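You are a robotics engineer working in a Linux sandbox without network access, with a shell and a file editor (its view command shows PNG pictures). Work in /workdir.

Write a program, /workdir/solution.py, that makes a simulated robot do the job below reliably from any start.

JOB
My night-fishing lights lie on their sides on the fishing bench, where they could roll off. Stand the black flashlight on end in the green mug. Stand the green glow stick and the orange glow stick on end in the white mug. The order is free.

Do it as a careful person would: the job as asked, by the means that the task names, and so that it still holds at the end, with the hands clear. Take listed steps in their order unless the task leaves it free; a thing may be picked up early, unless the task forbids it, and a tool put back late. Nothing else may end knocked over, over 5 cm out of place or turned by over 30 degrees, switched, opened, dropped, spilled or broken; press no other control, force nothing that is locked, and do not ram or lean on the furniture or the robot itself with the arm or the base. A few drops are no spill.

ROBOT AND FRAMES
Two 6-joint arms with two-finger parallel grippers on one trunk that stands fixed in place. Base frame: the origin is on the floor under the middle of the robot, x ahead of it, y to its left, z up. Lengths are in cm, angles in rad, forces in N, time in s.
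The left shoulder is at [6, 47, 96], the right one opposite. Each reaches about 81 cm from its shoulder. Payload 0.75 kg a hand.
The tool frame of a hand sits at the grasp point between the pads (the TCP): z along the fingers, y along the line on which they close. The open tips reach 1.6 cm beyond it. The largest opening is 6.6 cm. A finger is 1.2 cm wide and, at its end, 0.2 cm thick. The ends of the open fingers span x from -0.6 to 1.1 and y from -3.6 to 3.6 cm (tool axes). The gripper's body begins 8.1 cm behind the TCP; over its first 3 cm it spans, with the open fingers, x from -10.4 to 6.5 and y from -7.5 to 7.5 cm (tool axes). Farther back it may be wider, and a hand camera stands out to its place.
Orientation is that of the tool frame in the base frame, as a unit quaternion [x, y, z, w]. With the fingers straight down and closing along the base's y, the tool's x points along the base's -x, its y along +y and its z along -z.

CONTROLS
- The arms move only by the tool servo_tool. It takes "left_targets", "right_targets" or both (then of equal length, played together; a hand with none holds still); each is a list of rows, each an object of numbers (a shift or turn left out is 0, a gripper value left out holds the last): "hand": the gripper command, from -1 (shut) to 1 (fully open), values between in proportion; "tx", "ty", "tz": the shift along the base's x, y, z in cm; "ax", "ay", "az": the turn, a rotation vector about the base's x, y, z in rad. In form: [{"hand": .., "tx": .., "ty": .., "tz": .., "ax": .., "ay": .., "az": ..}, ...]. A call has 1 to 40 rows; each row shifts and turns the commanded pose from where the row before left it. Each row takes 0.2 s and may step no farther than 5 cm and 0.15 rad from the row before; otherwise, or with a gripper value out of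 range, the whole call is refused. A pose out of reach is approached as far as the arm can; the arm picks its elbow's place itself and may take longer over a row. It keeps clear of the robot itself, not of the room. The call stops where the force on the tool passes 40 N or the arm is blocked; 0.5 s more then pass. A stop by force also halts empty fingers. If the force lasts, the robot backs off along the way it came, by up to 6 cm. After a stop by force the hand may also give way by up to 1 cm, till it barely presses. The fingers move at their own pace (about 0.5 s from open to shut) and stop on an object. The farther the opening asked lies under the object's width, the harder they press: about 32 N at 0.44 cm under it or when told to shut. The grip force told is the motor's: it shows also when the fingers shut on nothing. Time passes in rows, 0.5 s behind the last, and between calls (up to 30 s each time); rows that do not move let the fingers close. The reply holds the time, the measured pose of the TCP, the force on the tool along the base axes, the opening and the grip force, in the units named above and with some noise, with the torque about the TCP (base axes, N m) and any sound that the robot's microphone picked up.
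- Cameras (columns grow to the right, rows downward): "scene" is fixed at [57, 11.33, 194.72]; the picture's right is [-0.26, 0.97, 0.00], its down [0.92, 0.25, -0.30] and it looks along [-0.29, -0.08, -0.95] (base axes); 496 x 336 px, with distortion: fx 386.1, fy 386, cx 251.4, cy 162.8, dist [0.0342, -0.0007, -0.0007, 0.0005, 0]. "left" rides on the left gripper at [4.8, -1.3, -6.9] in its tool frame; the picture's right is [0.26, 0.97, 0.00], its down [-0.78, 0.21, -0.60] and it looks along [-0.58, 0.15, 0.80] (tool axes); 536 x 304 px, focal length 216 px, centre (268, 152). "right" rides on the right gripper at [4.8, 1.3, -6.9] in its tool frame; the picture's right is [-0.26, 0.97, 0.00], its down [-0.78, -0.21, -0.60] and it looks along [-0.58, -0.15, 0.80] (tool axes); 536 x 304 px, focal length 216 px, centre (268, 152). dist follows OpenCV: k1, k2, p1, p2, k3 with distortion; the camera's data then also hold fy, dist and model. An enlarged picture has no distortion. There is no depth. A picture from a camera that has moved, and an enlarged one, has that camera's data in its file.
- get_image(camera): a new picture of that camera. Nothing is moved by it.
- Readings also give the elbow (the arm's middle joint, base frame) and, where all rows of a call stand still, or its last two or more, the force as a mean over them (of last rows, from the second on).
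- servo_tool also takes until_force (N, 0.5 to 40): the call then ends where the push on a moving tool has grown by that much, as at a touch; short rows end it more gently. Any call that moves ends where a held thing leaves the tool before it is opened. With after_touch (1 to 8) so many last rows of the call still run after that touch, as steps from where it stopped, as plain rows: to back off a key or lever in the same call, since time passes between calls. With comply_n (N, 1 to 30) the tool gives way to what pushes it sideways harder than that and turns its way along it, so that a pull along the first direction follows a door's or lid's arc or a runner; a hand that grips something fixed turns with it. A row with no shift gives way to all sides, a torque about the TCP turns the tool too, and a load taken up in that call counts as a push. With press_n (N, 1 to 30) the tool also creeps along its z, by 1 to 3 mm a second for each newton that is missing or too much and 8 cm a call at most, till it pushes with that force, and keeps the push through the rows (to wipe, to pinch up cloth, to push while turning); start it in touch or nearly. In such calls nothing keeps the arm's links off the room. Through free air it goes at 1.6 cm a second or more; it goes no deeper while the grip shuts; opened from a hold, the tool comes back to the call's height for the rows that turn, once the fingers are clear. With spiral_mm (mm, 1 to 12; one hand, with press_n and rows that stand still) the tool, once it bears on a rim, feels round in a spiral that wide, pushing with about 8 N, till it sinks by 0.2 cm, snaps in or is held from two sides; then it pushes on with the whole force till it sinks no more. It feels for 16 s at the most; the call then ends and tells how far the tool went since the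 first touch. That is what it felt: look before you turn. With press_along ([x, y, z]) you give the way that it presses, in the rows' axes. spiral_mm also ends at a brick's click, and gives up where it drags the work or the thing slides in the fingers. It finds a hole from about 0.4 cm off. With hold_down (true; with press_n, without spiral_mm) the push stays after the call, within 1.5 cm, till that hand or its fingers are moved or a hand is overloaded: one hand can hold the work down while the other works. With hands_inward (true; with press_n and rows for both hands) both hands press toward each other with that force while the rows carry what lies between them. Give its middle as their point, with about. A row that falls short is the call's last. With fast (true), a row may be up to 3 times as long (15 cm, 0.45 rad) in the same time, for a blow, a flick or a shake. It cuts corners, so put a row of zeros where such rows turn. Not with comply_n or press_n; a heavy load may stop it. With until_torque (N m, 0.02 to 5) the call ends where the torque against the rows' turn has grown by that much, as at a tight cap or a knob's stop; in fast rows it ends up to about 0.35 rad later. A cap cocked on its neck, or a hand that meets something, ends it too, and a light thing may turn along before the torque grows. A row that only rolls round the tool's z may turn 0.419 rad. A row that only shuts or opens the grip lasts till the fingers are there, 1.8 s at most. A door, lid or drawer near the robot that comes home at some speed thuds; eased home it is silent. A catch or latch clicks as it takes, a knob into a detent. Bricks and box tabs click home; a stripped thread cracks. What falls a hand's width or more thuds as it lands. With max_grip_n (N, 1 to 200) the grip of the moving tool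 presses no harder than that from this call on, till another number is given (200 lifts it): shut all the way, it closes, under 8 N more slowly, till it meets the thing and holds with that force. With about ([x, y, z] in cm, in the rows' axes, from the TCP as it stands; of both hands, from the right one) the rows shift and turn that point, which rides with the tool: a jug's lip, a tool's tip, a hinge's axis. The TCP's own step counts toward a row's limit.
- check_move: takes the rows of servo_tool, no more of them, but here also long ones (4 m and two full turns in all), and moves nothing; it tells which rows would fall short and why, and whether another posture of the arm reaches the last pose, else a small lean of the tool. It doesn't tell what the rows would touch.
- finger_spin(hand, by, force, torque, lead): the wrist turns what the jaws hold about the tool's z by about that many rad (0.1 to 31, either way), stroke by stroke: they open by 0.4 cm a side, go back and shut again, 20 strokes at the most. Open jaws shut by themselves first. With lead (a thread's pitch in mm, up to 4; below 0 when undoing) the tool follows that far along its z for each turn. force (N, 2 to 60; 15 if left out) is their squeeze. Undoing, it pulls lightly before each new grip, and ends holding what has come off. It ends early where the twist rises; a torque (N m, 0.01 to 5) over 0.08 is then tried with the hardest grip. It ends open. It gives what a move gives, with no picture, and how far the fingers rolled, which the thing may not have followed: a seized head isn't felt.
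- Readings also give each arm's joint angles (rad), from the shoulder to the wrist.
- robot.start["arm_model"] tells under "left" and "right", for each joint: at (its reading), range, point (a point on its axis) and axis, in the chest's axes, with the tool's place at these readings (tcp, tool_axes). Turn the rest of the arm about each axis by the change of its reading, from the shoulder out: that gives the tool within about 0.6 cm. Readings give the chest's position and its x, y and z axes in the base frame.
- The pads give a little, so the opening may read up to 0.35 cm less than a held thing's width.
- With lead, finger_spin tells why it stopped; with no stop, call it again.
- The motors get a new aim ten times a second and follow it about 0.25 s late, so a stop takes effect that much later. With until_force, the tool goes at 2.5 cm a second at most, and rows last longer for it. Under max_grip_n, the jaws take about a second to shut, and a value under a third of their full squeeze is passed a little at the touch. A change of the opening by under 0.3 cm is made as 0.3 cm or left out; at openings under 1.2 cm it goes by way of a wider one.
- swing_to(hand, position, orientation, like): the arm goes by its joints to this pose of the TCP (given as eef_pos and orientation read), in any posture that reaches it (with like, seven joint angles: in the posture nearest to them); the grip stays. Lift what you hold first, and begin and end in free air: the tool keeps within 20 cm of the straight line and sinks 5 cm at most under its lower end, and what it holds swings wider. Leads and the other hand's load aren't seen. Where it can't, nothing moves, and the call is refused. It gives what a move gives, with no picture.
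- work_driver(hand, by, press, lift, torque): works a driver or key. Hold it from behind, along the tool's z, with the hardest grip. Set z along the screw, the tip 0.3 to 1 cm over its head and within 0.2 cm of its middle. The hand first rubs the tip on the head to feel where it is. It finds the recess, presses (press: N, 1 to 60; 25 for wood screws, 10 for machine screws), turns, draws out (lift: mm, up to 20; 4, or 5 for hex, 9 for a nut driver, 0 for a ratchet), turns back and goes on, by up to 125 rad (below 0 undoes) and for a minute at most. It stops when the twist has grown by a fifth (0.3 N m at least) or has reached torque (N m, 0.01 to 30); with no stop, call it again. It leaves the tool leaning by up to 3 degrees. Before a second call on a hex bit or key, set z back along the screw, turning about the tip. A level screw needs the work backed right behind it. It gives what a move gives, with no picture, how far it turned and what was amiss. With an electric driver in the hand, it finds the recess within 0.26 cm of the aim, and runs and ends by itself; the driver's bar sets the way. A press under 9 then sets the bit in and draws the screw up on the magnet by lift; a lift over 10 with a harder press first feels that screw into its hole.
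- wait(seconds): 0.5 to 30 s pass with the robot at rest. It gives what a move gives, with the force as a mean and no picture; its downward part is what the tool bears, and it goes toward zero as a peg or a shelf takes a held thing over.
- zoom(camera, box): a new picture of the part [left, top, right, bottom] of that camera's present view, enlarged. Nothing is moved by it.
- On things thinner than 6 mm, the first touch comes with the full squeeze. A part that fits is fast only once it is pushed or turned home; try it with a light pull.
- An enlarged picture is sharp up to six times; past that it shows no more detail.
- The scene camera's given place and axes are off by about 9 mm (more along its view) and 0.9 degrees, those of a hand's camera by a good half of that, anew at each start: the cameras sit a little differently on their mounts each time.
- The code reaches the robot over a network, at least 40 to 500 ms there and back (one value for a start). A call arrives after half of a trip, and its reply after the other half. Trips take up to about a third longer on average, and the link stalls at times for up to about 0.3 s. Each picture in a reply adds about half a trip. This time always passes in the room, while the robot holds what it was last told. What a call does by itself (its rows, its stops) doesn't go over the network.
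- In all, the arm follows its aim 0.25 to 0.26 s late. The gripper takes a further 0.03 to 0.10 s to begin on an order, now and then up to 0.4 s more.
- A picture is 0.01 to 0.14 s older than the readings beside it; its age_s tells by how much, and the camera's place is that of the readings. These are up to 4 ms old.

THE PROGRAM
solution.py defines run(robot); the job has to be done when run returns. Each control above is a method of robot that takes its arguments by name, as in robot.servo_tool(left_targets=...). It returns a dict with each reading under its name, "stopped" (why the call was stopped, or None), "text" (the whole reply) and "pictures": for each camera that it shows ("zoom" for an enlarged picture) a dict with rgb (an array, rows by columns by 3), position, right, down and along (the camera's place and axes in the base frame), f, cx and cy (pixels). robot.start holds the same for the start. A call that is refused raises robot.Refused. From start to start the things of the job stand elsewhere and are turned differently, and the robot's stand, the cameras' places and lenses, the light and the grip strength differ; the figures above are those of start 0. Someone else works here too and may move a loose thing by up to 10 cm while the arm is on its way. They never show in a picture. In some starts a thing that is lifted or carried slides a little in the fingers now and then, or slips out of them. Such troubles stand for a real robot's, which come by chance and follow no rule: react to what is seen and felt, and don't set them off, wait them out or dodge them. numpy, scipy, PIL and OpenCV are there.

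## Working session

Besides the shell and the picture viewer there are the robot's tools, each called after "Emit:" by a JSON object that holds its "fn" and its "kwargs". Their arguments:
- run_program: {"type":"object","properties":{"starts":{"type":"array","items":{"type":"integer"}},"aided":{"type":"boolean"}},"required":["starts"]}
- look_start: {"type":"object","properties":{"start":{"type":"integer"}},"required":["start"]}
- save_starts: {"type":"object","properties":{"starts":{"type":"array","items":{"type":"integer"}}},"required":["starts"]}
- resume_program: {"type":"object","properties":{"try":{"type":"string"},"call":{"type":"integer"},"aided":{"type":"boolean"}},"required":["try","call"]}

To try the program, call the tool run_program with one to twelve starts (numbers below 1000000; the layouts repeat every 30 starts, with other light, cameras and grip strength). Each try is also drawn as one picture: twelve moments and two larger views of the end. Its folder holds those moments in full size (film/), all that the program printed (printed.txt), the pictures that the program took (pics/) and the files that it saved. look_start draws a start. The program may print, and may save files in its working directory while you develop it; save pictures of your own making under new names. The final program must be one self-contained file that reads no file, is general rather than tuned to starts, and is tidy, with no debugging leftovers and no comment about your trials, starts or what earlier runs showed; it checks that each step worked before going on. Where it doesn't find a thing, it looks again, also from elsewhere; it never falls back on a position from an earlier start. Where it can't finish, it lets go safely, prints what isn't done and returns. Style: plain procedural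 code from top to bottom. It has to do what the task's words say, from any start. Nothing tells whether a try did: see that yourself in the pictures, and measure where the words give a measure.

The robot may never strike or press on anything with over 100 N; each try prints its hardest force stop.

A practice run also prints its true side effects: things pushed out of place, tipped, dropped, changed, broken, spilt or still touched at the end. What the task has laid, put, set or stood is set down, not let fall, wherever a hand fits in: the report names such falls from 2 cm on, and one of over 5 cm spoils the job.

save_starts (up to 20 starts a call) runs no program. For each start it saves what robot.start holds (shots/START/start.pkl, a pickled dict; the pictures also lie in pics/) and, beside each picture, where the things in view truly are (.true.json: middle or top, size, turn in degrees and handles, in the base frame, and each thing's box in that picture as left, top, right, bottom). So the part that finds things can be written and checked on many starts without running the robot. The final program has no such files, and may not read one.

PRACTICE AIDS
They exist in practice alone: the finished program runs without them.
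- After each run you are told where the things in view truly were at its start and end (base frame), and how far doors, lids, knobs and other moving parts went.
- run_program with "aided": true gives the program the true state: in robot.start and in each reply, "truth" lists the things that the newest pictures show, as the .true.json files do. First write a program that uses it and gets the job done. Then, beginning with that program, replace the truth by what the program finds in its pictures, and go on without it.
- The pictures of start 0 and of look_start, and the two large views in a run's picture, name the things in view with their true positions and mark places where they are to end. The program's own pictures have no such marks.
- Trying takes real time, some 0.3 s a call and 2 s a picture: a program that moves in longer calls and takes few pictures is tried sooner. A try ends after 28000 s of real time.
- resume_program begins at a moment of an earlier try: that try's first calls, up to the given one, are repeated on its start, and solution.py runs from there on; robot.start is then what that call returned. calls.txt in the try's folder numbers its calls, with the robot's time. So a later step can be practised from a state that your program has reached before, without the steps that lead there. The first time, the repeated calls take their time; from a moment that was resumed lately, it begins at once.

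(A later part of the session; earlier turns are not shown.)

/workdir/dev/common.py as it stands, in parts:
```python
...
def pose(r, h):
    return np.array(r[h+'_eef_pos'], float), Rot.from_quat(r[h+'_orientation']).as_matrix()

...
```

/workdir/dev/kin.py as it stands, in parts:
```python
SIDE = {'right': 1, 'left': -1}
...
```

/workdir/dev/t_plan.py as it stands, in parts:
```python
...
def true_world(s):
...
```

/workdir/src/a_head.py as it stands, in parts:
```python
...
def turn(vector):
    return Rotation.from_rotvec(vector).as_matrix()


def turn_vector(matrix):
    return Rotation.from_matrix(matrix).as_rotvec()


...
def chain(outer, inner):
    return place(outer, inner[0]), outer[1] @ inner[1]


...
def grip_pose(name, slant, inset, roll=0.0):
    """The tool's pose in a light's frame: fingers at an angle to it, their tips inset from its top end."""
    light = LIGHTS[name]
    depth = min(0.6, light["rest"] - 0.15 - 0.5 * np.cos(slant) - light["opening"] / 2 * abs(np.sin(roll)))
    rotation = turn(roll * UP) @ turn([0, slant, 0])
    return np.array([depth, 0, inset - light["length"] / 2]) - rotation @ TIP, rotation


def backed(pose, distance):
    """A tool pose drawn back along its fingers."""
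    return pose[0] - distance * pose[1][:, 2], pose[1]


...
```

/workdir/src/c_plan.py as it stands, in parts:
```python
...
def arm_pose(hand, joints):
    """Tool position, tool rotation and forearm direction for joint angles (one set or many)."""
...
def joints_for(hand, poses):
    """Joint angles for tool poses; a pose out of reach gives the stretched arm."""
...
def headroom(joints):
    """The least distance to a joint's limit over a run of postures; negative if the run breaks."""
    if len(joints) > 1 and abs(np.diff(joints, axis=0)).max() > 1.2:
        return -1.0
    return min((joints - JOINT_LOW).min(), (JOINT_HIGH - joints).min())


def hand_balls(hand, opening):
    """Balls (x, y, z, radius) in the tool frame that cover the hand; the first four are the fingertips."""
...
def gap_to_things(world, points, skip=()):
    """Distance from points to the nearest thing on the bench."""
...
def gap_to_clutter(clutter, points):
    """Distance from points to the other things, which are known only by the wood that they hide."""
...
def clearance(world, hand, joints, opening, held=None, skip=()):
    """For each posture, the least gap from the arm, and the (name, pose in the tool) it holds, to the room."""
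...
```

```bash
cd /workdir; cat src/b_vision.py
```

```text
# ---------------------------------------------------------------- pictures

def ramp(value, low, high):
    return np.clip((value - low) / (high - low), 0, 1)


def make_view(picture):
    """A picture's camera data and its colour cues, each taken relative to the bench's wood."""
    rgb = cv2.GaussianBlur(picture["rgb"].astype(np.float32), (0, 0), 0.6)
    greenish = np.log((rgb[..., 1] + 10) / (rgb[..., 0] + 10))
    # Where wood is overexposed, its red and green are restored from its blue.
    burnt = ramp(rgb[..., :1], 246, 252) * ramp(rgb[..., 2:], 238, 222)
    rgb += burnt * np.maximum(rgb[..., 2:] * np.float32([1.6, 1.38, 1]) - rgb, 0)
    logs = np.log(rgb + 10)
    r, g, b = logs.transpose(2, 0, 1)
    wood = (r - b > 0.3) & (r - b < 0.7) & (g < r) & (g > r - 0.3) & (r > 4.8)
    wood_colour = np.median(logs[wood], 0) if wood.sum() > 500 else np.log([200, 170, 122])
    r, g, b = (logs - wood_colour.astype(np.float32)).transpose(2, 0, 1)
    bright, warm, cool = (r + g + b) / 3, r - b, (g + b) / 2 - r
    cues = {
        "flashlight": ramp(-bright, 0.25, 1.2) * ramp(g - r, 0.45, 0.3) * ramp(warm, 0.3, 0.1),
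        "green stick": ramp(warm + g - b, 0.2, 1.2) * ramp(greenish, -0.12, -0.02) * ramp(warm, 0.0, 0.15),
        "orange stick": ramp(warm, 0.1, 0.75) * ramp(greenish, -0.15, -0.28) * ramp(r, -0.6, -0.35),
        "green": ramp(g - r, 0.25, 0.45) * ramp(warm, 0.25, 0.1),
        "grey": ramp(warm, -0.12, -0.25) * ramp(g - r, 0.4, 0.28),
        "wood": ramp(cool, 0.16, 0.08) * ramp(warm, 0.4, 0.28) * ramp(g - r, 0.16, 0.08) * ramp(bright, -0.9, -0.7),
        "cool": ramp(cool, 0.0, 0.28),
        "shade": -bright,
    }
    axes = np.column_stack([picture["right"], picture["down"], picture["along"]])
    return dict(picture, cues=cues, hidden=np.zeros(wood.shape, np.uint8),
                pose=(np.array(picture["position"]), Rotation.from_matrix(axes).as_matrix()))


def project(view, points):
    """Columns and rows at which points of the base frame show."""
    local = place(inverse(view["pose"]), points)
    depth = np.maximum(local[..., 2], 0.3)
    x, y = local[..., 0] / depth, local[..., 1] / depth
    if "dist" in view:
        k1, k2, p1, p2, k3 = view["dist"]
        rr = np.minimum(x * x + y * y, 2.0)
        scale = 1 + rr * (k1 + rr * (k2 + rr * k3))
        x, y = (x * scale + 2 * p1 * x * y + p2 * (rr + 2 * x * x),
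                y * scale + 2 * p2 * x * y + p1 * (rr + 2 * y * y))
    return np.stack([view["cx"] - 0.5 + view["f"] * x, view["cy"] - 0.5 + view.get("fy", view["f"]) * y], -1)


def sample(image, pixels, outside=0.0):
    return map_coordinates(image, [pixels[..., 1], pixels[..., 0]], order=1, cval=outside, output=np.float32)


def hide(view, points, margin=3):
    """Mark the part of the view that a convex body covers."""
    hull = cv2.convexHull(np.clip(project(view, points), -1e4, 1e4).round().astype(np.int32))
    cv2.fillConvexPoly(view["hidden"], hull, 1)
    cv2.polylines(view["hidden"], [hull], True, 1, 2 * margin + 1)


def silhouette(view, pose, corners, cue, count=100):
    """Points spread over a convex body's outline, with their outward directions in the picture."""
    pixels = project(view, place(pose, corners))
    order = cv2.convexHull(pixels.astype(np.float32), returnPoints=False).ravel()
    edges = pixels[np.roll(order, -1)] - pixels[order]
    ends = np.r_[0, np.cumsum(np.linalg.norm(edges, axis=1))]
    spots = np.interp((np.arange(count) + 0.5) / count * ends[-1], ends, np.arange(len(ends)))
    edge, part = spots.astype(int), (spots % 1)[:, None]
    first, second = corners[order[edge]], corners[np.roll(order, -1)[edge]]
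    depths = [np.maximum(place(chain(inverse(view["pose"]), pose), c)[:, 2:], 0.3) for c in (first, second)]
    part = part * depths[0] / (part * depths[0] + (1 - part) * depths[1])
    outward = unit(edges[edge][:, ::-1] * [1, -1])
    return first + part * (second - first), outward, cue


def find_edges(view, pose, outline, reach):
    """Search across an outline for the steepest fall of its cue; gives offsets and weights."""
    points, outward, cue = outline
    steps = np.arange(-reach - 1.5, reach + 1.6, 0.5)
    pixels = project(view, place(pose, points))[:, None] + steps[:, None] * outward[:, None]
    profile = sample(view["cues"][cue], pixels)
    covered = sample(view["hidden"], pixels, 1.0) > 0
    fall = np.where(covered[:, :-4] | covered[:, 4:], 0, profile[:, :-4] - profile[:, 4:])
    steps = steps[2:-2]
    best = 1 + np.argmax((fall * (1 - 0.3 * (steps / reach) ** 2))[:, 1:-1], 1)
    before, peak, after = (fall[np.arange(len(best)), best + k] for k in (-1, 0, 1))
    shift = np.clip(0.5 * (before - after) / np.minimum(before - 2 * peak + after, -1e-6), -1, 1)
    return steps[best] + 0.5 * shift, ramp(peak, 0.08, 0.3), ~covered[:, covered.shape[1] // 2]


def fit_pose(view, outlines, pose, shift_sd, turn_sd, reach):
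    """Move a pose until its outlines lie on the picture's edges.

    shift_sd (base axes) and turn_sd (body axes) say how far it may be from the given pose.
    Gives the pose and the number of outline points on an edge, over all and over the unhidden ones.
    """
    def moved(x):
        return pose[0] + x[:3], pose[1] @ turn(x[3:])

    stiffness = 1 / np.r_[np.ones(3) * shift_sd, np.ones(3) * turn_sd]
    x = np.zeros(6)
    for span in np.maximum(2.5, reach * 0.7 ** np.arange(9)):
        parts = outlines(moved(x))
        found = [find_edges(view, moved(x), part, span) for part in parts]
        points, outward = (np.vstack([part[k] for part in parts]) for k in (0, 1))
        offset, strength, visible = (np.concatenate([part[k] for part in found]) for k in range(3))

        def across(x):
            return np.sum(project(view, place(moved(x), points)) * outward, 1)

        goal = across(x) + offset
        for tolerance in (span, span / 2.5, span / 5, span / 5):
            miss = goal - across(x)
            slope = np.column_stack([(across(x + 1e-4 * e) - across(x)) / 1e-4 for e in np.eye(6)])
            weight = strength / (1 + (miss / tolerance) ** 2) / span ** 2
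            x = x + np.linalg.solve(slope.T @ (weight[:, None] * slope) + np.diag(stiffness ** 2),
                                    slope.T @ (weight * miss) - stiffness ** 2 * x)
    on_edge = np.sum((strength > 0.3) & (abs(goal - across(x)) < 1.2))
    return moved(x), on_edge / len(points), on_edge / max(visible.sum(), 1)


def fit_light(view, name, pose, shift_sd, tilt_sd, reach):
    """Fit a light's prism, trying it both on a face and on an edge."""
    corners = light_corners(name)
    fits = [fit_pose(view, lambda at: [silhouette(view, at, corners, name)], (pose[0], pose[1] @ turn(roll * UP)),
                     shift_sd, [tilt_sd, tilt_sd, 0.15], reach)
            for roll in (0, np.pi / LIGHTS[name]["sides"])]
    return max(fits, key=lambda fit: fit[1])


def fit_mug(view, pose, shift_sd, tilt_sd, reach):
    """Fit a mug by its outline and the edge of its floor; its frame is at the middle of the rim."""
    body = np.vstack([ring(MUG_RADIUS), ring(MUG_RADIUS) - UP * (MUG_RIM - BENCH)])
    floor = ring(MUG_BORE) - UP * (MUG_RIM - MUG_FLOOR)

    def outlines(at):
        points, outward, cue = silhouette(view, at, floor, "shade", 50)
        eye = place(inverse(at), view["pose"][0])
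        at_rim = points + (eye - points) * (points[:, 2:] / (points[:, 2:] - eye[2]))
        seen = np.linalg.norm(at_rim, axis=1) < MUG_BORE - 0.3
        return [silhouette(view, at, body, "cool"), (points[seen], outward[seen], cue)]

    return fit_pose(view, outlines, pose, shift_sd, [tilt_sd, tilt_sd, 1e-3], reach)


def overhead(view, cue, height, area, cell):
    """A cue mapped onto a level plane, with the mask of what the camera sees of that plane."""
    x, y = np.meshgrid(np.arange(area[0], area[1], cell), np.arange(area[2], area[3], cell), indexing="ij")
    points = np.dstack([x, y, np.full(x.shape, height)])
    pixels = project(view, points)
    seen = (sample(view["hidden"], pixels, 1.0) == 0).astype(np.float32)
    return sample(view["cues"][cue], pixels) * seen, seen, points


def mean_under(image, shape):
    return cv2.filter2D(image, -1, shape.astype(np.float32) / shape.sum(), borderType=cv2.BORDER_CONSTANT)


def spot_light(view, name, area, cell=0.25):
    """The likeliest place of a lying light within an area, or None."""
    light = LIGHTS[name]
    colour, seen, points = overhead(view, name, BENCH + light["rest"], area, cell)
    wood = overhead(view, "wood", BENCH + light["rest"], area, cell)[0]
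    grid = np.mgrid[-44:45, -44:45] * cell
    best, pose = 0.45, None
    for heading in np.arange(0, np.pi, np.pi / 36):
        along = abs(grid[0] * np.cos(heading) + grid[1] * np.sin(heading)) - light["length"] / 2
        across = abs(grid[1] * np.cos(heading) - grid[0] * np.sin(heading)) - light["radius"]
        gap = np.maximum(along, across)
        body, border = gap < -0.15, (gap > 0.7) & (gap < 2.0)
        score = mean_under(colour, body) - mean_under(colour, border)
        score *= ramp(mean_under(wood, border) / (mean_under(seen, border) + 0.05), 0.15, 0.45)
        at = np.unravel_index(np.argmax(score), score.shape)
        if score[at] > best:
            best, pose = score[at], lying(points[at], heading)
    return pose


def spot_mugs(view, area, count, cell=0.2):
    """The likeliest places of mug rims within an area: a bright lip round grey, in the midst of wood."""
    grey, seen, points = overhead(view, "grey", MUG_RIM, area, cell)
    wood, green, shade = (overhead(view, cue, MUG_RIM, area, cell)[0] for cue in ("wood", "green", "shade"))
    radius = np.hypot(*np.mgrid[-27:28, -27:28]) * cell

    def band(image, inner, outer):
        shape = (radius >= inner) & (radius < outer)
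        return mean_under(image, shape) / np.maximum(mean_under(seen, shape), 0.3)

    lip = band(np.minimum(shade, 0.5), 2.6, 3.3) - band(np.minimum(shade, 0.5), MUG_BORE, MUG_RADIUS - 0.1)
    score = band(grey, 2.2, 3.5) * ramp(band(wood + green, 4.1, 5.0), 0.1, 0.9) * (0.5 + ramp(lip, -0.2, 0.4) / 2)
    poses = []
    while len(poses) < count and score.max() > 0.15:
        centre = points[np.unravel_index(np.argmax(score), score.shape)]
        poses.append((centre, np.eye(3)))
        score[np.linalg.norm(points - centre, axis=2) < 2 * MUG_BORE] = 0
    return poses


def map_clutter(view, things):
    """Distance maps to whatever else covers the bench, split into big (tall) and small (low) things."""
    known = dict(view, hidden=np.zeros_like(view["hidden"]))
    for name, pose in things.items():
        if name in MUGS:
            hide(known, place(pose, np.vstack([ring(5.2), ring(5.2) - UP * (MUG_RIM - BENCH)])))
            hide(known, place(pose, list(itertools.product((3, 8.5), (-1.5, 1.5), (0, -8)))))
        else:
            hide(known, place(pose, light_corners(name)), margin=5)
    wood, seen, points = overhead(view, "wood", CLUTTER_PLANE, BENCH_AREA, CLUTTER_CELL)
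    covered = overhead(known, "wood", CLUTTER_PLANE, BENCH_AREA, CLUTTER_CELL)[1] < seen
    x = points[..., 0]
    edge = x[np.argmax(wood.sum(1) > 0.45 * seen.sum(1) + 1), 0]
    other = ((wood < 0.5) & (seen > 0) & ~covered & (x > edge + 3)).astype(np.uint8)

    def disc(radius):
        return cv2.getStructuringElement(cv2.MORPH_ELLIPSE, (int(radius / CLUTTER_CELL) * 2 + 1,) * 2)

    other = cv2.morphologyEx(other, cv2.MORPH_OPEN, disc(0.5))
    big = cv2.morphologyEx(cv2.morphologyEx(other, cv2.MORPH_CLOSE, disc(0.5)), cv2.MORPH_OPEN, disc(2.5))
    tall = (cv2.dilate(big, disc(5)) * other > 0) | ((seen == 0) & (x > edge + 27))
    low = (other > 0) | ((seen == 0) & (x > edge))

    def distance(mask):
        return CLUTTER_CELL * cv2.distanceTransform((~mask).astype(np.uint8), cv2.DIST_L2, 5)

    return dict(eye=view["pose"][0], edge=edge, tall=distance(tall), low=distance(low))
```

```bash
cd /workdir; cat src/c_plan.py; cat dev/load.py dev/t_plan.py
```

```text
# ---------------------------------------------------------------- arm model and planning

def spin(axis, angles):
    return turn(np.multiply.outer(angles, np.eye(3)[axis]))


def shoulder(hand):
    return np.array([6.0, -47.0 * SIDE[hand], 96.0])


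def arm_pose(hand, joints):
    """Tool position, tool rotation and forearm direction for joint angles (one set or many)."""
    q = np.moveaxis(joints, -1, 0)
    base = spin(2, SIDE[hand] * q[0])
    forearm = base @ spin(1, q[1] + q[2])
    tool = forearm @ spin(2, SIDE[hand] * q[3]) @ spin(1, q[4]) @ spin(2, SIDE[hand] * q[5])
    elbow = shoulder(hand) + UPPER_ARM * (base @ spin(1, q[1] + UPPER_ARM_BEND))[..., 2]
    return elbow + FOREARM * forearm[..., 2] + HAND_LENGTH * tool[..., 2], tool, forearm[..., 2]


def joints_for(hand, poses):
    """Joint angles for tool poses; a pose out of reach gives the stretched arm."""
    position, tool = (np.array([pose[k] for pose in poses]) for k in (0, 1))
    x, y, z = (position - HAND_LENGTH * tool[..., 2] - shoulder(hand)).T
    cosine = (x * x + y * y + z * z - UPPER_ARM ** 2 - FOREARM ** 2) / (2 * UPPER_ARM * FOREARM)
    elbow = np.arccos(np.clip(cosine, -1, 1))
    pitch = np.arctan2(np.hypot(x, y), z) - np.arctan2(FOREARM * np.sin(elbow), UPPER_ARM + FOREARM * np.cos(elbow))
    yaw = np.arctan2(y, x)
    wrist = (spin(2, yaw) @ spin(1, pitch + elbow)).transpose(0, 2, 1) @ tool
    return np.column_stack([
        SIDE[hand] * yaw, pitch - UPPER_ARM_BEND, elbow + UPPER_ARM_BEND,
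        SIDE[hand] * np.arctan2(wrist[:, 1, 2], wrist[:, 0, 2]), np.arccos(np.clip(wrist[:, 2, 2], -1, 1)),
        SIDE[hand] * np.arctan2(wrist[:, 2, 1], -wrist[:, 2, 0])])


def headroom(joints):
    """The least distance to a joint's limit over a run of postures; negative if the run breaks."""
    if len(joints) > 1 and abs(np.diff(joints, axis=0)).max() > 1.2:
        return -1.0
    return min((joints - JOINT_LOW).min(), (JOINT_HIGH - joints).min())


def hand_balls(hand, opening):
    """Balls (x, y, z, radius) in the tool frame that cover the hand; the first four are the fingertips."""
    finger = [(0.25, 0.3, 1.1, 0.55), (0.15, 0.6, -0.2, 0.85)]
    finger += [(x * side, y, z, r) for x, y, z, r in ((0.6, 1.0, -1.9, 1.1), (1.1, 1.4, -4.2, 1.5), (0.9, 1.5, -6.7, 1.6))
               for side in (-1, 1)]
    balls = [(x, side * (opening / 2 + y), z, r) for x, y, z, r in finger for side in (-1, 1)]
    balls += [(x, y, -9.5, 1.8) for x in (-1.9, 1.5) for y in np.linspace(-6.1, 6.1, 7)]
    balls += [(5.6, 1.5 * SIDE[hand], -8.4, 1.3), (-5, 0, -11.5, 2.2), (-9, -0.6, -12, 3), (-9, 0.6, -12, 3)]
    return np.array(balls + [(0, 0, z, 3.4) for z in (-13, -16.5, -20)])


def light_balls(name, pose):
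    light = LIGHTS[name]
    centres = place(pose, np.outer(np.linspace(-1, 1, 9), UP) * (light["length"] - light["radius"]) / 2)
    return np.column_stack([centres, np.full(9, light["radius"])])


def box_gap(*excess):
    """Signed distance to a box, given how far a point lies beyond each pair of its sides."""
    excess = np.stack(np.broadcast_arrays(*excess))
    return np.linalg.norm(np.maximum(excess, 0), axis=0) + np.minimum(excess.max(0), 0)


def gap_to_things(world, points, skip=()):
    """Distance from points to the nearest thing on the bench."""
    height = points[..., 2]
    gap = gap_to_clutter(world["clutter"], points)
    for name, pose in world["things"].items():
        if name in skip:
            continue
        x, y, z = np.moveaxis(place(inverse(pose), points), -1, 0)
        if name in MUGS:
            gap = np.minimum(gap, box_gap(np.hypot(x, y) - MUG_RADIUS, height - MUG_RIM))
            gap = np.minimum(gap, box_gap(abs(x - 5.5) - 2.2, abs(y) - 0.8, height - MUG_RIM + 0.5))
        else:
            gap = np.minimum(gap, box_gap(np.hypot(x, y) - LIGHTS[name]["radius"], abs(z) - LIGHTS[name]["length"] / 2))
    return gap


def gap_to_clutter(clutter, points):
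    """Distance from points to the other things, which are known only by the wood that they hide."""
    def on_map(kind, height, of):
        ground = clutter["eye"] + (of - clutter["eye"]) * (clutter["eye"][2] - CLUTTER_PLANE) / (clutter["eye"][2] - height)
        cells = (ground[..., :2] - [BENCH_AREA[0], BENCH_AREA[2]]) / CLUTTER_CELL
        return map_coordinates(clutter[kind], np.moveaxis(cells, -1, 0), order=1, mode="nearest")

    height = points[..., 2]
    beside = np.minimum(on_map("tall", CLUTTER_PLANE, points), on_map("tall", BENCH + 10, points))
    behind = 0.8 * on_map("tall", np.minimum(height, BENCH + 40)[..., None], points)
    tall = box_gap(np.maximum(beside, behind), height - BENCH - 27)
    return np.minimum(tall, box_gap(on_map("low", CLUTTER_PLANE, points), height - BENCH - 3))


def clearance(world, hand, joints, opening, held=None, skip=()):
    """For each posture, the least gap from the arm, and the (name, pose in the tool) it holds, to the room."""
    position, tool, forearm = arm_pose(hand, joints)
    balls = hand_balls(hand, opening)
    near_bench = np.arange(len(balls)) < 4
    if held:
        balls = np.vstack([balls, light_balls(*held)])
        near_bench = np.r_[near_bench, np.ones(9, bool)]
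    centres = position[:, None] + balls[:, :3] @ tool.transpose(0, 2, 1)
    arm = (position - HAND_LENGTH * tool[..., 2])[:, None] - np.array([[5], [11], [17], [23]]) * forearm[:, None]
    centres, radii = np.concatenate([centres, arm], 1), np.r_[balls[:, 3], [3.3] * 4]
    over_bench = np.where(np.r_[near_bench, [False] * 4], np.inf, centres[..., 2] - BENCH)
    return (np.minimum(gap_to_things(world, centres, skip), over_bench) - radii).min(1)


def plan_swing(world, hand, first, last, opening, held=None):
    """A run of postures from one to another, arched as far as it must be to keep clear; or None."""
    skip = held[:1] if held else ()
    part = np.linspace(0, 1, int(abs(last - first).max() / 0.08) + 8)[:, None]
    ends = clearance(world, hand, np.array([first, last]), opening, held, skip)
    wanted = np.minimum(3.0, np.minimum(ends[0] + 8 * part[:, 0], ends[1] + 8 * (1 - part[:, 0])) - 0.5)
    lowest = min(arm_pose(hand, first)[0][2], arm_pose(hand, last)[0][2]) - 2.5
    for arch, pace in itertools.product((0, 0.1, 0.2, 0.35, 0.5), (1, 2, 0.5)):
        share = np.hstack([np.tile(part, 3), np.tile(1 - (1 - part ** max(pace, 1)) ** max(1 / pace, 1), 3)])
        joints = first + (last - first) * share - arch * np.sin(np.pi * part) * [0, 1, 0, 0, 0, 0]
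        if (clearance(world, hand, joints, opening, held, skip) >= wanted).all():
            if arm_pose(hand, joints)[0][:, 2].min() >= lowest:
                return joints
    return None


def rating(room, gap):
    """How comfortable a move is, from its joint headroom and its gap to the things around."""
    return 8 * min(room, 0.25) + min(gap, 3.0) if room > 0.06 and gap > 0.8 else -np.inf


def plan_grips(world, name, pose, inset, slants, rolls=(0.0,)):
    """The possible ways to take a lying light, the best first."""
    opening, plans = LIGHTS[name]["opening"], []
    for hand, end, (rank, slant), roll in itertools.product(SIDE, (0, np.pi), enumerate(slants), rolls):
        light = (pose[0], turn(end * UP) @ pose[1])
        grip = grip_pose(name, slant, inset, roll)
        tool = chain(light, grip)
        way_in = joints_for(hand, [backed(tool, back) for back in (STATIONS[0], 10.5, 7, 4.5, 2, 0)])
        if headroom(way_in) <= 0.06:
            continue
        gap = (clearance(world, hand, way_in, opening, skip=[name]) - [1.5, 0.8, 0.4, 0, 0, 0]).min()
        for draw_back in (0.0, 0.5, 1.0):
            lift = [raised(backed(tool, part * draw_back / np.sin(slant)), part * (1 - draw_back))
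                    for part in np.linspace(0, LIFT, 6)]
            way_out = joints_for(hand, lift)
            gap_out = clearance(world, hand, way_out, opening, (name, inverse(grip)), [name]).min()
            score = rating(min(headroom(way_in), headroom(way_out)), min(gap, gap_out + 0.5))
            if score > -np.inf:
                plans.append(dict(name=name, hand=hand, light=light, grip=grip, slant=slant, start=way_in[0],
                                  lift=lift[-1][0] - tool[0], lifted=way_out[-1],
                                  score=score - 0.15 * rank - 0.8 * draw_back - 4 * abs(roll)))
    return sorted(plans, key=lambda plan: -plan["score"])


def stand_spot(world, name):
    """Where a light's foot goes, from the mug's middle, and the way down along it.

    The sticks share their mug, so each goes to one side of it and leans a little outward.
    """
    mug = LIGHTS[name]["mug"]
    if name == "flashlight":
        return np.zeros(3), -UP
    sides = ring(1.0, 24)
    others = [light_balls(other, world["things"][other])[:, :3] - world["things"][mug][0]
              for other in world["standing"] if LIGHTS[other]["mug"] == mug]
    side = sides[0]
    if others:
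        apart = np.linalg.norm(1.7 * sides[:, None, :2] - np.vstack(others)[:, :2], axis=2)
        side = sides[np.argmax(apart.min(1) + 0.2 * apart.mean(1))]
    return 1.5 * side, -unit(UP + 0.06 * side)


def stand_pose(name, in_hand, foot, rotation):
    """The tool position that puts a held light's lower end at foot, with the tool so turned."""
    return foot - rotation @ place(in_hand, UP * LIGHTS[name]["length"] / 2), rotation


def plan_stands(world, name, hand, in_hand):
    """The possible ways to stand a held light in its mug, the best first."""
    mug, width, plans = LIGHTS[name]["mug"], 2 * LIGHTS[name]["radius"] + 1, []
    offset, down = stand_spot(world, name)
    foot = world["things"][mug][0] + offset - UP * (MUG_RIM - MUG_FLOOR)
    for heading, hover in itertools.product(np.arange(-2.6, 2.61, 0.13), (11.5, 16.5)):
        across = unit(np.cross(down, level(heading)))
        tool = stand_pose(name, in_hand, foot, np.column_stack([np.cross(across, down), across, down]) @ in_hand[1].T)
        way_in = joints_for(hand, [raised(tool, height) for height in (hover, 8, 4, 0)] + [backed(tool, 4)])
        if headroom(way_in) > 0.06:
            gap = clearance(world, hand, way_in, width, skip=[name, mug]).min() + 0.7
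            above = clearance(world, hand, way_in[:1], width, (name, in_hand), [name])[0] - 1.0
            score = rating(headroom(way_in) - 0.04, min(gap, above + 10 * (above > 0.8)))
            if score > -np.inf:
                plans.append(dict(start=way_in[0], hover=hover, score=score - 0.05 * hover))
    return sorted(plans, key=lambda plan: -plan["score"])


def plan_direct(world, name, pose, home):
    """The best way to take a lying light from where it is straight to its mug, or None."""
    light, stands, pairs = LIGHTS[name], {}, []
    for grip in plan_grips(world, name, pose, light["inset"], light["slants"]):
        key = grip["hand"], grip["slant"]
        if key not in stands:
            stands[key] = plan_stands(world, name, grip["hand"], inverse(grip["grip"]))
        for stand in stands[key][:6]:
            way = abs(stand["start"] - grip["lifted"]).max()
            pairs.append(dict(grip, stand=stand, score=grip["score"] + stand["score"] - 0.2 * way))
    for plan in sorted(pairs, key=lambda plan: -plan["score"])[:12]:
        hand, held = plan["hand"], (name, inverse(plan["grip"]))
        if (plan_swing(world, hand, plan["lifted"], plan["stand"]["start"], light["opening"], held) is not None
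                and plan_swing(world, hand, home[hand], plan["start"], light["opening"]) is not None):
            return plan
    return None

import glob, pickle, json, time
exec(''.join(open(f).read() for f in sorted(glob.glob('/workdir/src/*.py'))))
np.set_printoptions(precision=2,suppress=True,linewidth=200)
def shot(s): return pickle.load(open(f'/workdir/shots/{s}/start.pkl','rb'))
def named(T):
    o={}
    st=sorted([t for t in T if t['name']=='glow stick'],key=lambda t:t['centre'][1]); mg=sorted([t for t in T if t['name']=='mug'],key=lambda t:t['centre'][1])
    for t in T:
        if t['name']=='flashlight': o['flashlight']=lying(t['centre'],np.radians(t['yaw']))
    if len(st)==2:
        for n,t in zip(('green stick','orange stick'),st): o[n]=lying(t['centre'],np.radians(t['yaw']))
    if len(mg)==2:
        for n,t in zip(MUGS,mg):
            a=np.radians(t['yaw']); c=np.array(t['centre'])-1.87*level(a); c[2]=MUG_RIM; o[n]=(c,turn(a*UP))
    return o
def truth(s): return named(json.load(open(f'/workdir/shots/{s}/pics/000_scene.true.json'))['things'])
def drawhull(im,view,pose,corners,col=(255,0,255),K=1):
    px=(project(view,place(pose,corners))+.5)*K-.5
    cv2.polylines(im,[cv2.convexHull((np.clip(px,-1e4,1e4)*8).astype(np.int32))],True,col,1,cv2.LINE_AA,3)
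def tile(ims,n,path='/workdir/dev/v.png'):
    H=max(i.shape[0] for i in ims); W=max(i.shape[1] for i in ims); o=np.zeros((H*((len(ims)+n-1)//n),W*n,3),np.uint8)
    for k,i in enumerate(ims):
        if i.ndim==2: i=np.dstack([np.clip(i*255,0,255).astype(np.uint8)]*3)
        o[k//n*H:k//n*H+i.shape[0],k%n*W:k%n*W+i.shape[1]]=i
    cv2.imwrite(path,o[:,:,::-1])
import sys; exec(open('/workdir/dev/load.py').read())
def true_world(s):
    v=make_view(shot(s)['pictures']['scene']); T=truth(s); d=shot(s)
    E=[]
    for p in spot_mugs(v,BENCH_AREA,4):
        f=fit_mug(v,p,[1,1,.03],.01,3); E.append((f[2],min([T[n][0]-f[0][0] for n in MUGS],key=np.linalg.norm)))
    E.sort(key=lambda e:-e[0]); v['pose']=(v['pose'][0]+(E[0][1]+E[1][1])/2*[1,1,0],v['pose'][1])
    for h in SIDE:
        q=np.delete(d[h+'_joint angles'],2); p,R,fa=arm_pose(h,q)
        for b in np.vstack([hand_balls(h,6.6)]): hide(v,place((p,R),b[:3])+ring(b[3]+3.5,10))
    v['cues']['wood'][v['hidden']>0]=1; v['hidden'][:]=0
    return dict(things=T,clutter=map_clutter(v,T),standing=[]),v
HOME={h:joints_for(h,[(np.array([30,-47.*SIDE[h],116]),np.diag([-1.,1,-1]))])[0] for h in SIDE}
if __name__=='__main__':
  ims=[]
  for s in range(30):
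    W,v=true_world(s); t=time.time(); o=[]
    c=W['clutter']; ims.append(cv2.resize(np.dstack([c['tall']==0,c['low']==0,gap_to_things(W,overhead(v,'wood',88.7,BENCH_AREA,.5)[2])<0]).astype(np.uint8)*255,None,fx=1.2,fy=1.2))
    for n in LIGHTS:
        p=plan_direct(W,n,W['things'][n],HOME)
        o.append(f"{n[:5]}: {p['hand'][0]} {np.degrees(p['slant']):.0f} {p['score']:.1f} ({p['stand']['score']:.1f})" if p else f"{n[:5]}: NONE g{len(plan_grips(W,n,W['things'][n],LIGHTS[n]['inset'],LIGHTS[n]['slants']))}    ")
    print(s,c['edge'],' | '.join(o),round(time.time()-t,1))
  tile(ims,5)
```

```bash
cd /workdir; cat > dev/t_why.py <<'E'
exec(open('/workdir/dev/t_plan.py').read().split("if __name__")[0])
for s,n in [(0,'green stick'),(1,'green stick'),(8,'green stick'),(12,'green stick'),(13,'green stick'),(25,'green stick'),(6,'orange stick'),(11,'orange stick'),(16,'orange stick'),(22,'orange stick'),(26,'orange stick')]:
    W,v=true_world(s); pose=W['things'][n]; L=LIGHTS[n]
    print(s,n,pose[0],np.degrees(np.arctan2(pose[1][1,2],pose[1][0,2])).round(), {m:W['things'][m][0][:2] for m in MUGS})
    for hand in SIDE:
        for end in (0,np.pi):
            o=[]
            for slant in np.radians([46,60,80]):
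                light=(pose[0],turn(end*UP)@pose[1]); tool=chain(light,grip_pose(n,slant,3.0))
                q=joints_for(hand,[backed(tool,b) for b in (14,10.5,7,4.5,2,0)])
                m=np.minimum(q-JOINT_LOW,JOINT_HIGH-q); k=np.unravel_index(m.argmin(),m.shape)
                g=clearance(W,hand,q,4.6,skip=[n])
                o.append(f"{np.degrees(slant):.0f}: room {m.min():5.2f} q{k[1]+1}@{k[0]}={q[k]:5.2f} gap {g.min():4.1f}@{g.argmin()}")
            print('   ',hand[0],int(end>0),' | '.join(o))
E
python dev/t_why.py
```

```text
0 green stick [ 46.9 -14.5  88.7] -133.0 {'green mug': array([ 51.42, -26.16]), 'white mug': array([48.35,  4.21])}
    r 0 46: room -0.37 q5@0= 2.56 gap  0.5@5 | 60: room -0.21 q5@0= 2.40 gap  1.0@5 | 80: room -0.15 q3@0= 0.20 gap  2.4@5
    r 1 46: room -0.07 q5@5= 0.18 gap  0.2@5 | 60: room  0.23 q5@5= 0.48 gap  0.6@5 | 80: room  0.75 q5@5= 1.00 gap  0.3@5
    l 0 46: room -0.15 q3@0= 0.20 gap -3.8@4 | 60: room -0.15 q3@0= 0.20 gap -3.3@5 | 80: room -0.15 q3@0= 0.20 gap -1.9@5
    l 1 46: room -0.15 q3@0= 0.20 gap -0.4@5 | 60: room -0.15 q3@0= 0.20 gap -0.5@5 | 80: room -0.15 q3@0= 0.20 gap -0.4@5
1 green stick [ 43.3 -10.7  88.7] 24.0 {'green mug': array([ 39.16, -22.04]), 'white mug': array([43.89,  9.45])}
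    r 0 46: room  0.15 q5@5= 0.40 gap -1.3@5 | 60: room  0.32 q5@5= 0.57 gap -1.9@5 | 80: room  0.77 q5@5= 1.02 gap -0.3@5
    r 1 46: room -0.34 q5@0= 2.53 gap -1.5@0 | 60: room -0.19 q5@0= 2.38 gap  1.1@5 | 80: room -0.15 q3@0= 0.20 gap  2.5@5
    l 0 46: room -0.15 q3@0= 0.20 gap  0.7@5 | 60: room -0.15 q3@0= 0.20 gap  0.8@5 | 80: room -0.15 q3@0= 0.20 gap  0.8@5
    l 1 46: room -0.15 q3@0= 0.20 gap -4.1@4 | 60: room -0.15 q3@0= 0.20 gap -3.2@5 | 80: room -0.15 q3@0= 0.20 gap -1.0@5
8 green stick [ 53.5 -10.2  88.7] 63.0 {'green mug': array([ 56.07, -23.  ]), 'white mug': array([55.54, 11.23])}
    r 0 46: room  0.28 q5@5= 0.53 gap -2.6@5 | 60: room  0.50 q5@5= 0.75 gap -1.9@5 | 80: room  0.42 q3@0= 0.77 gap -0.3@5
    r 1 46: room -0.30 q5@0= 2.49 gap -0.1@5 | 60: room -0.15 q3@0= 0.20 gap  0.1@5 | 80: room -0.15 q3@0= 0.20 gap  1.0@5
    l 0 46: room -0.15 q3@0= 0.20 gap -0.6@5 | 60: room -0.15 q3@0= 0.20 gap -0.8@5 | 80: room -0.15 q3@0= 0.20 gap -0.6@5
    l 1 46: room -0.15 q3@0= 0.20 gap -2.6@2 | 60: room -0.15 q3@0= 0.20 gap -0.9@2 | 80: room -0.15 q3@0= 0.20 gap  0.2@5
12 green stick [ 40.4 -12.5  88.7] 137.0 {'green mug': array([ 47.73, -23.53]), 'white mug': array([44.25,  4.87])}
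    r 0 46: room  0.10 q3@0= 0.45 gap -3.7@5 | 60: room  0.26 q5@0= 1.93 gap -3.5@5 | 80: room  0.43 q5@0= 1.76 gap -1.6@5
    r 1 46: room  0.23 q5@0= 1.96 gap -0.2@5 | 60: room  0.34 q5@0= 1.85 gap -0.3@5 | 80: room  0.46 q5@0= 1.73 gap -0.3@5
    l 0 46: room -0.31 q5@0= 2.50 gap -0.8@5 | 60: room -0.15 q3@0= 0.20 gap -1.5@3 | 80: room -0.15 q3@0= 0.20 gap -1.7@5
    l 1 46: room  0.27 q5@5= 0.52 gap -0.2@5 | 60: room  0.43 q2@5= 0.79 gap -0.3@5 | 80: room -0.15 q3@0= 0.20 gap -0.7@5
13 green stick [ 34.8 -12.2  88.7] -101.0 {'green mug': array([ 43.8 , -22.14]), 'white mug': array([45.47,  4.67])}
    r 0 46: room -0.34 q5@0= 2.53 gap  0.6@5 | 60: room -0.21 q5@0= 2.40 gap -0.2@5 | 80: room -0.12 q3@0= 0.23 gap  2.5@5
    r 1 46: room  0.31 q5@5= 0.56 gap -0.5@5 | 60: room  0.36 q5@5= 0.61 gap -0.4@5 | 80: room  0.68 q5@5= 0.93 gap -0.1@5
    l 0 46: room  0.51 q2@5= 0.71 gap -0.9@4 | 60: room  0.43 q2@5= 0.79 gap -0.2@5 | 80: room -0.15 q3@0= 0.20 gap  2.3@5
    l 1 46: room -0.24 q5@0= 2.43 gap -0.4@5 | 60: room -0.15 q3@0= 0.20 gap -0.4@5 | 80: room -0.15 q3@0= 0.20 gap  0.2@5
25 green stick [47.6 -9.9 88.7] 138.0 {'green mug': array([ 52.77, -22.89]), 'white mug': array([45.75,  6.85])}
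    r 0 46: room -0.15 q3@0= 0.20 gap -3.7@5 | 60: room -0.15 q3@0= 0.20 gap -2.0@3 | 80: room -0.15 q3@0= 0.20 gap -0.2@5
    r 1 46: room -0.15 q3@0= 0.20 gap -0.6@5 | 60: room -0.15 q3@0= 0.20 gap -0.2@5 | 80: room -0.15 q3@0= 0.20 gap  2.1@5
    l 0 46: room -0.32 q5@0= 2.51 gap -2.6@5 | 60: room -0.15 q3@0= 0.20 gap -4.2@5 | 80: room -0.15 q3@0= 0.20 gap -3.1@5
    l 1 46: room  0.25 q5@4= 0.50 gap -0.6@5 | 60: room  0.36 q2@5= 0.86 gap -0.2@5 | 80: room -0.15 q3@0= 0.20 gap -0.9@5
6 orange stick [47.3 23.2 88.7] 106.0 {'green mug': array([ 49.48, -24.52]), 'white mug': array([45.44,  8.85])}
    r 0 46: room -0.15 q3@0= 0.20 gap -4.0@5 | 60: room -0.15 q3@0= 0.20 gap -4.9@4 | 80: room -0.15 q3@0= 0.20 gap -2.7@5
    r 1 46: room -0.15 q3@0= 0.20 gap -1.3@5 | 60: room -0.15 q3@0= 0.20 gap -1.7@5 | 80: room -0.15 q3@0= 0.20 gap -1.7@5
    l 0 46: room -0.27 q5@0= 2.46 gap -2.9@5 | 60: room -0.15 q5@0= 2.34 gap -1.9@5 | 80: room -0.15 q3@0= 0.20 gap  0.9@5
    l 1 46: room  0.56 q5@5= 0.81 gap -0.9@5 | 60: room  0.57 q5@5= 0.82 gap -1.0@3 | 80: room  0.76 q5@0= 1.43 gap -1.1@1
11 orange stick [50.  19.2 88.7] 173.0 {'green mug': array([ 51.07, -23.  ]), 'white mug': array([41.37,  9.27])}
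    r 0 46: room -0.15 q3@0= 0.20 gap -1.6@4 | 60: room -0.15 q3@0= 0.20 gap -1.6@4 | 80: room -0.15 q3@0= 0.20 gap -2.6@5
    r 1 46: room -0.15 q3@0= 0.20 gap -3.4@5 | 60: room -0.15 q3@0= 0.20 gap -3.5@5 | 80: room -0.15 q3@0= 0.20 gap -2.8@5
    l 0 46: room -0.33 q5@0= 2.52 gap  0.6@5 | 60: room -0.18 q5@0= 2.37 gap  1.2@5 | 80: room -0.15 q3@0= 0.20 gap  2.5@5
    l 1 46: room  0.24 q5@5= 0.49 gap -0.1@5 | 60: room  0.38 q5@5= 0.63 gap  0.1@5 | 80: room  0.78 q5@0= 1.41 gap -0.1@5
16 orange stick [52.3 25.1 88.7] -167.0 {'green mug': array([ 53.14, -17.04]), 'white mug': array([49.5 , 10.79])}
    r 0 46: room -0.15 q3@0= 0.20 gap -1.6@5 | 60: room -0.15 q3@0= 0.20 gap -2.1@5 | 80: room -0.15 q3@0= 0.20 gap -2.1@5
    r 1 46: room -0.15 q3@0= 0.20 gap  0.2@5 | 60: room -0.15 q3@0= 0.20 gap -0.2@5 | 80: room -0.15 q3@0= 0.20 gap -1.0@5
    l 0 46: room -0.28 q5@0= 2.47 gap -3.4@0 | 60: room -0.15 q5@0= 2.34 gap -1.0@0 | 80: room -0.15 q3@0= 0.20 gap  2.5@5
    l 1 46: room  0.47 q5@5= 0.72 gap -0.6@5 | 60: room  0.53 q5@5= 0.78 gap -0.7@5 | 80: room  0.74 q5@0= 1.45 gap  0.4@5
22 orange stick [49.1 17.6 88.7] 35.0 {'green mug': array([ 54.6 , -24.52]), 'white mug': array([46.64,  2.9 ])}
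    r 0 46: room -0.15 q3@5= 0.20 gap -1.2@5 | 60: room -0.15 q3@0= 0.20 gap -1.0@5 | 80: room -0.15 q3@0= 0.20 gap -1.9@5
    r 1 46: room -0.28 q5@0= 2.47 gap -1.3@5 | 60: room -0.15 q3@0= 0.20 gap -1.7@5 | 80: room -0.15 q3@0= 0.20 gap -3.0@5
    l 0 46: room  0.59 q5@0= 1.60 gap -1.0@5 | 60: room  0.61 q5@0= 1.58 gap -1.2@5 | 80: room  0.52 q5@0= 1.67 gap  0.5@5
    l 1 46: room -0.15 q3@0= 0.20 gap  0.6@2 | 60: room -0.15 q3@0= 0.20 gap  2.2@5 | 80: room -0.15 q3@0= 0.20 gap  2.5@5
26 orange stick [43.9 18.8 88.7] 86.0 {'green mug': array([ 51.76, -25.04]), 'white mug': array([42.43,  6.47])}
    r 0 46: room  0.08 q3@5= 0.43 gap -3.7@5 | 60: room -0.15 q3@0= 0.20 gap -2.8@5 | 80: room -0.15 q3@0= 0.20 gap -5.0@5
    r 1 46: room -0.27 q5@0= 2.46 gap -1.2@5 | 60: room -0.15 q3@0= 0.20 gap -1.5@5 | 80: room -0.15 q3@0= 0.20 gap -2.8@5
    l 0 46: room -0.20 q5@0= 2.39 gap -3.7@5 | 60: room -0.15 q3@0= 0.20 gap -2.8@5 | 80: room  0.16 q3@0= 0.51 gap -1.6@5
    l 1 46: room  0.78 q5@5= 1.03 gap -0.4@5 | 60: room  0.74 q5@5= 0.99 gap -0.5@5 | 80: room  0.70 q5@0= 1.49 gap -0.1@0
```

```bash
cd /workdir; cat > dev/t_why.py <<'E'
exec(open('/workdir/dev/t_plan.py').read().split("if __name__")[0])
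def why(W,hand,q,opening,skip):
    p,R,fa=arm_pose(hand,q); B=hand_balls(hand,opening); C=p[:,None]+B[:,:3]@R.transpose(0,2,1)
    r={}
    r['clut']=gap_to_clutter(W['clutter'],C)-B[:,3]
    free=dict(W['clutter'],tall=W['clutter']['tall']*0+99,low=W['clutter']['low']*0+99)
    for n in W['things']:
        if n not in skip: r[n]=gap_to_things(dict(things={n:W['things'][n]},clutter=free),C)-B[:,3]
    r['bench']=np.where(np.arange(len(B))<4,9,C[...,2]-88-B[:,3])
    n=min(r,key=lambda n:r[n].min()); k=np.unravel_index(r[n].argmin(),r[n].shape)
    return f"{r[n].min():4.1f} {n[:7]:7} st{k[0]} ball{B[k[1]][:3]}"
if __name__=='__main__':
 for s,n in [(0,'green stick'),(1,'green stick'),(8,'green stick'),(12,'green stick'),(13,'green stick'),(25,'green stick'),(6,'orange stick'),(11,'orange stick'),(16,'orange stick'),(22,'orange stick'),(26,'orange stick')]:
    W,v=true_world(s); pose=W['things'][n]; L=LIGHTS[n]
    print(s,n,pose[0],np.degrees(np.arctan2(pose[1][1,2],pose[1][0,2])).round(), {m:(W['things'][m][0][:2],np.degrees(turn_vector(W['things'][m][1])[2]).round()) for m in MUGS})
    for hand in SIDE:
        for end in (0,np.pi):
            o=[]
            for slant in np.radians([60,80]):
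                light=(pose[0],turn(end*UP)@pose[1]); tool=chain(light,grip_pose(n,slant,3.0))
                q=joints_for(hand,[backed(tool,b) for b in (14,10.5,7,4.5,2,0)])
                if headroom(q)>0.06: o.append(f"{np.degrees(slant):.0f}: "+why(W,hand,q,4.6,[n]))
            if o: print('   ',hand[0],int(end>0),' | '.join(o))
E
python dev/t_why.py
```

```text
0 green stick [ 46.9 -14.5  88.7] -133.0 {'green mug': (array([ 51.42, -26.16]), np.float64(-100.0)), 'white mug': (array([48.35,  4.21]), np.float64(171.0))}
    r 1 60:  0.6 green m st5 ball[-1.9 -6.1 -9.5] | 80:  0.3 green m st5 ball[ 1.5 -6.1 -9.5]
1 green stick [ 43.3 -10.7  88.7] 24.0 {'green mug': (array([ 39.16, -22.04]), np.float64(-11.0)), 'white mug': (array([43.89,  9.45]), np.float64(-163.0))}
    r 0 60: -1.9 green m st5 ball[ 1.5 -6.1 -9.5] | 80: -0.3 green m st5 ball[ 1.5 -6.1 -9.5]
8 green stick [ 53.5 -10.2  88.7] 63.0 {'green mug': (array([ 56.07, -23.  ]), np.float64(180.0)), 'white mug': (array([55.54, 11.23]), np.float64(-7.0))}
    r 0 60: -1.9 green m st5 ball[ 1.5 -6.1 -9.5] | 80: -0.3 green m st5 ball[ 1.5 -6.1 -9.5]
12 green stick [ 40.4 -12.5  88.7] 137.0 {'green mug': (array([ 47.73, -23.53]), np.float64(4.0)), 'white mug': (array([44.25,  4.87]), np.float64(-117.0))}
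    r 0 60: -3.5 green m st5 ball[ 5.6  1.5 -8.4] | 80: -1.6 green m st5 ball[ 5.6  1.5 -8.4]
    r 1 60: -0.3 clut    st5 ball[ 0.6  3.3 -1.9] | 80: -0.3 clut    st5 ball[ 0.6  3.3 -1.9]
    l 1 60: -0.3 clut    st5 ball[ 0.6  3.3 -1.9]
13 green stick [ 34.8 -12.2  88.7] -101.0 {'green mug': (array([ 43.8 , -22.14]), np.float64(-96.0)), 'white mug': (array([45.47,  4.67]), np.float64(-92.0))}
    r 1 60: -0.4 green m st5 ball[ 1.5 -6.1 -9.5] | 80: -0.1 green m st5 ball[ 1.5 -6.1 -9.5]
    l 0 60: -0.2 white m st5 ball[ 1.5  6.1 -9.5]
25 green stick [47.6 -9.9 88.7] 138.0 {'green mug': (array([ 52.77, -22.89]), np.float64(-161.0)), 'white mug': (array([45.75,  6.85]), np.float64(124.0))}
    l 1 60: -0.2 white m st5 ball[ 1.5  6.1 -9.5]
6 orange stick [47.3 23.2 88.7] 106.0 {'green mug': (array([ 49.48, -24.52]), np.float64(77.0)), 'white mug': (array([45.44,  8.85]), np.float64(-82.0))}
    l 1 60: -1.0 clut    st3 ball[-1.9  6.1 -9.5] | 80: -1.1 clut    st1 ball[ 1.5  6.1 -9.5]
11 orange stick [50.  19.2 88.7] 173.0 {'green mug': (array([ 51.07, -23.  ]), np.float64(180.0)), 'white mug': (array([41.37,  9.27]), np.float64(-86.0))}
    l 1 60:  0.1 white m st5 ball[-1.9 -6.1 -9.5] | 80: -0.1 white m st5 ball[ 1.5 -6.1 -9.5]
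16 orange stick [52.3 25.1 88.7] -167.0 {'green mug': (array([ 53.14, -17.04]), np.float64(-85.0)), 'white mug': (array([49.5 , 10.79]), np.float64(126.0))}
    l 1 60: -0.7 white m st5 ball[ 1.5 -6.1 -9.5] | 80:  0.4 white m st5 ball[ 1.5 -6.1 -9.5]
22 orange stick [49.1 17.6 88.7] 35.0 {'green mug': (array([ 54.6 , -24.52]), np.float64(16.0)), 'white mug': (array([46.64,  2.9 ]), np.float64(6.0))}
    l 0 60: -1.2 white m st5 ball[ 1.5 -6.1 -9.5] | 80:  0.5 white m st5 ball[ 1.5 -6.1 -9.5]
26 orange stick [43.9 18.8 88.7] 86.0 {'green mug': (array([ 51.76, -25.04]), np.float64(-175.0)), 'white mug': (array([42.43,  6.47]), np.float64(1.0))}
    l 0 80: -1.6 white m st5 ball[ 5.6 -1.5 -8.4]
    l 1 60: -0.5 clut    st5 ball[ 1.5  6.1 -9.5] | 80: -0.1 clut    st0 ball[ 1.5  6.1 -9.5]
```

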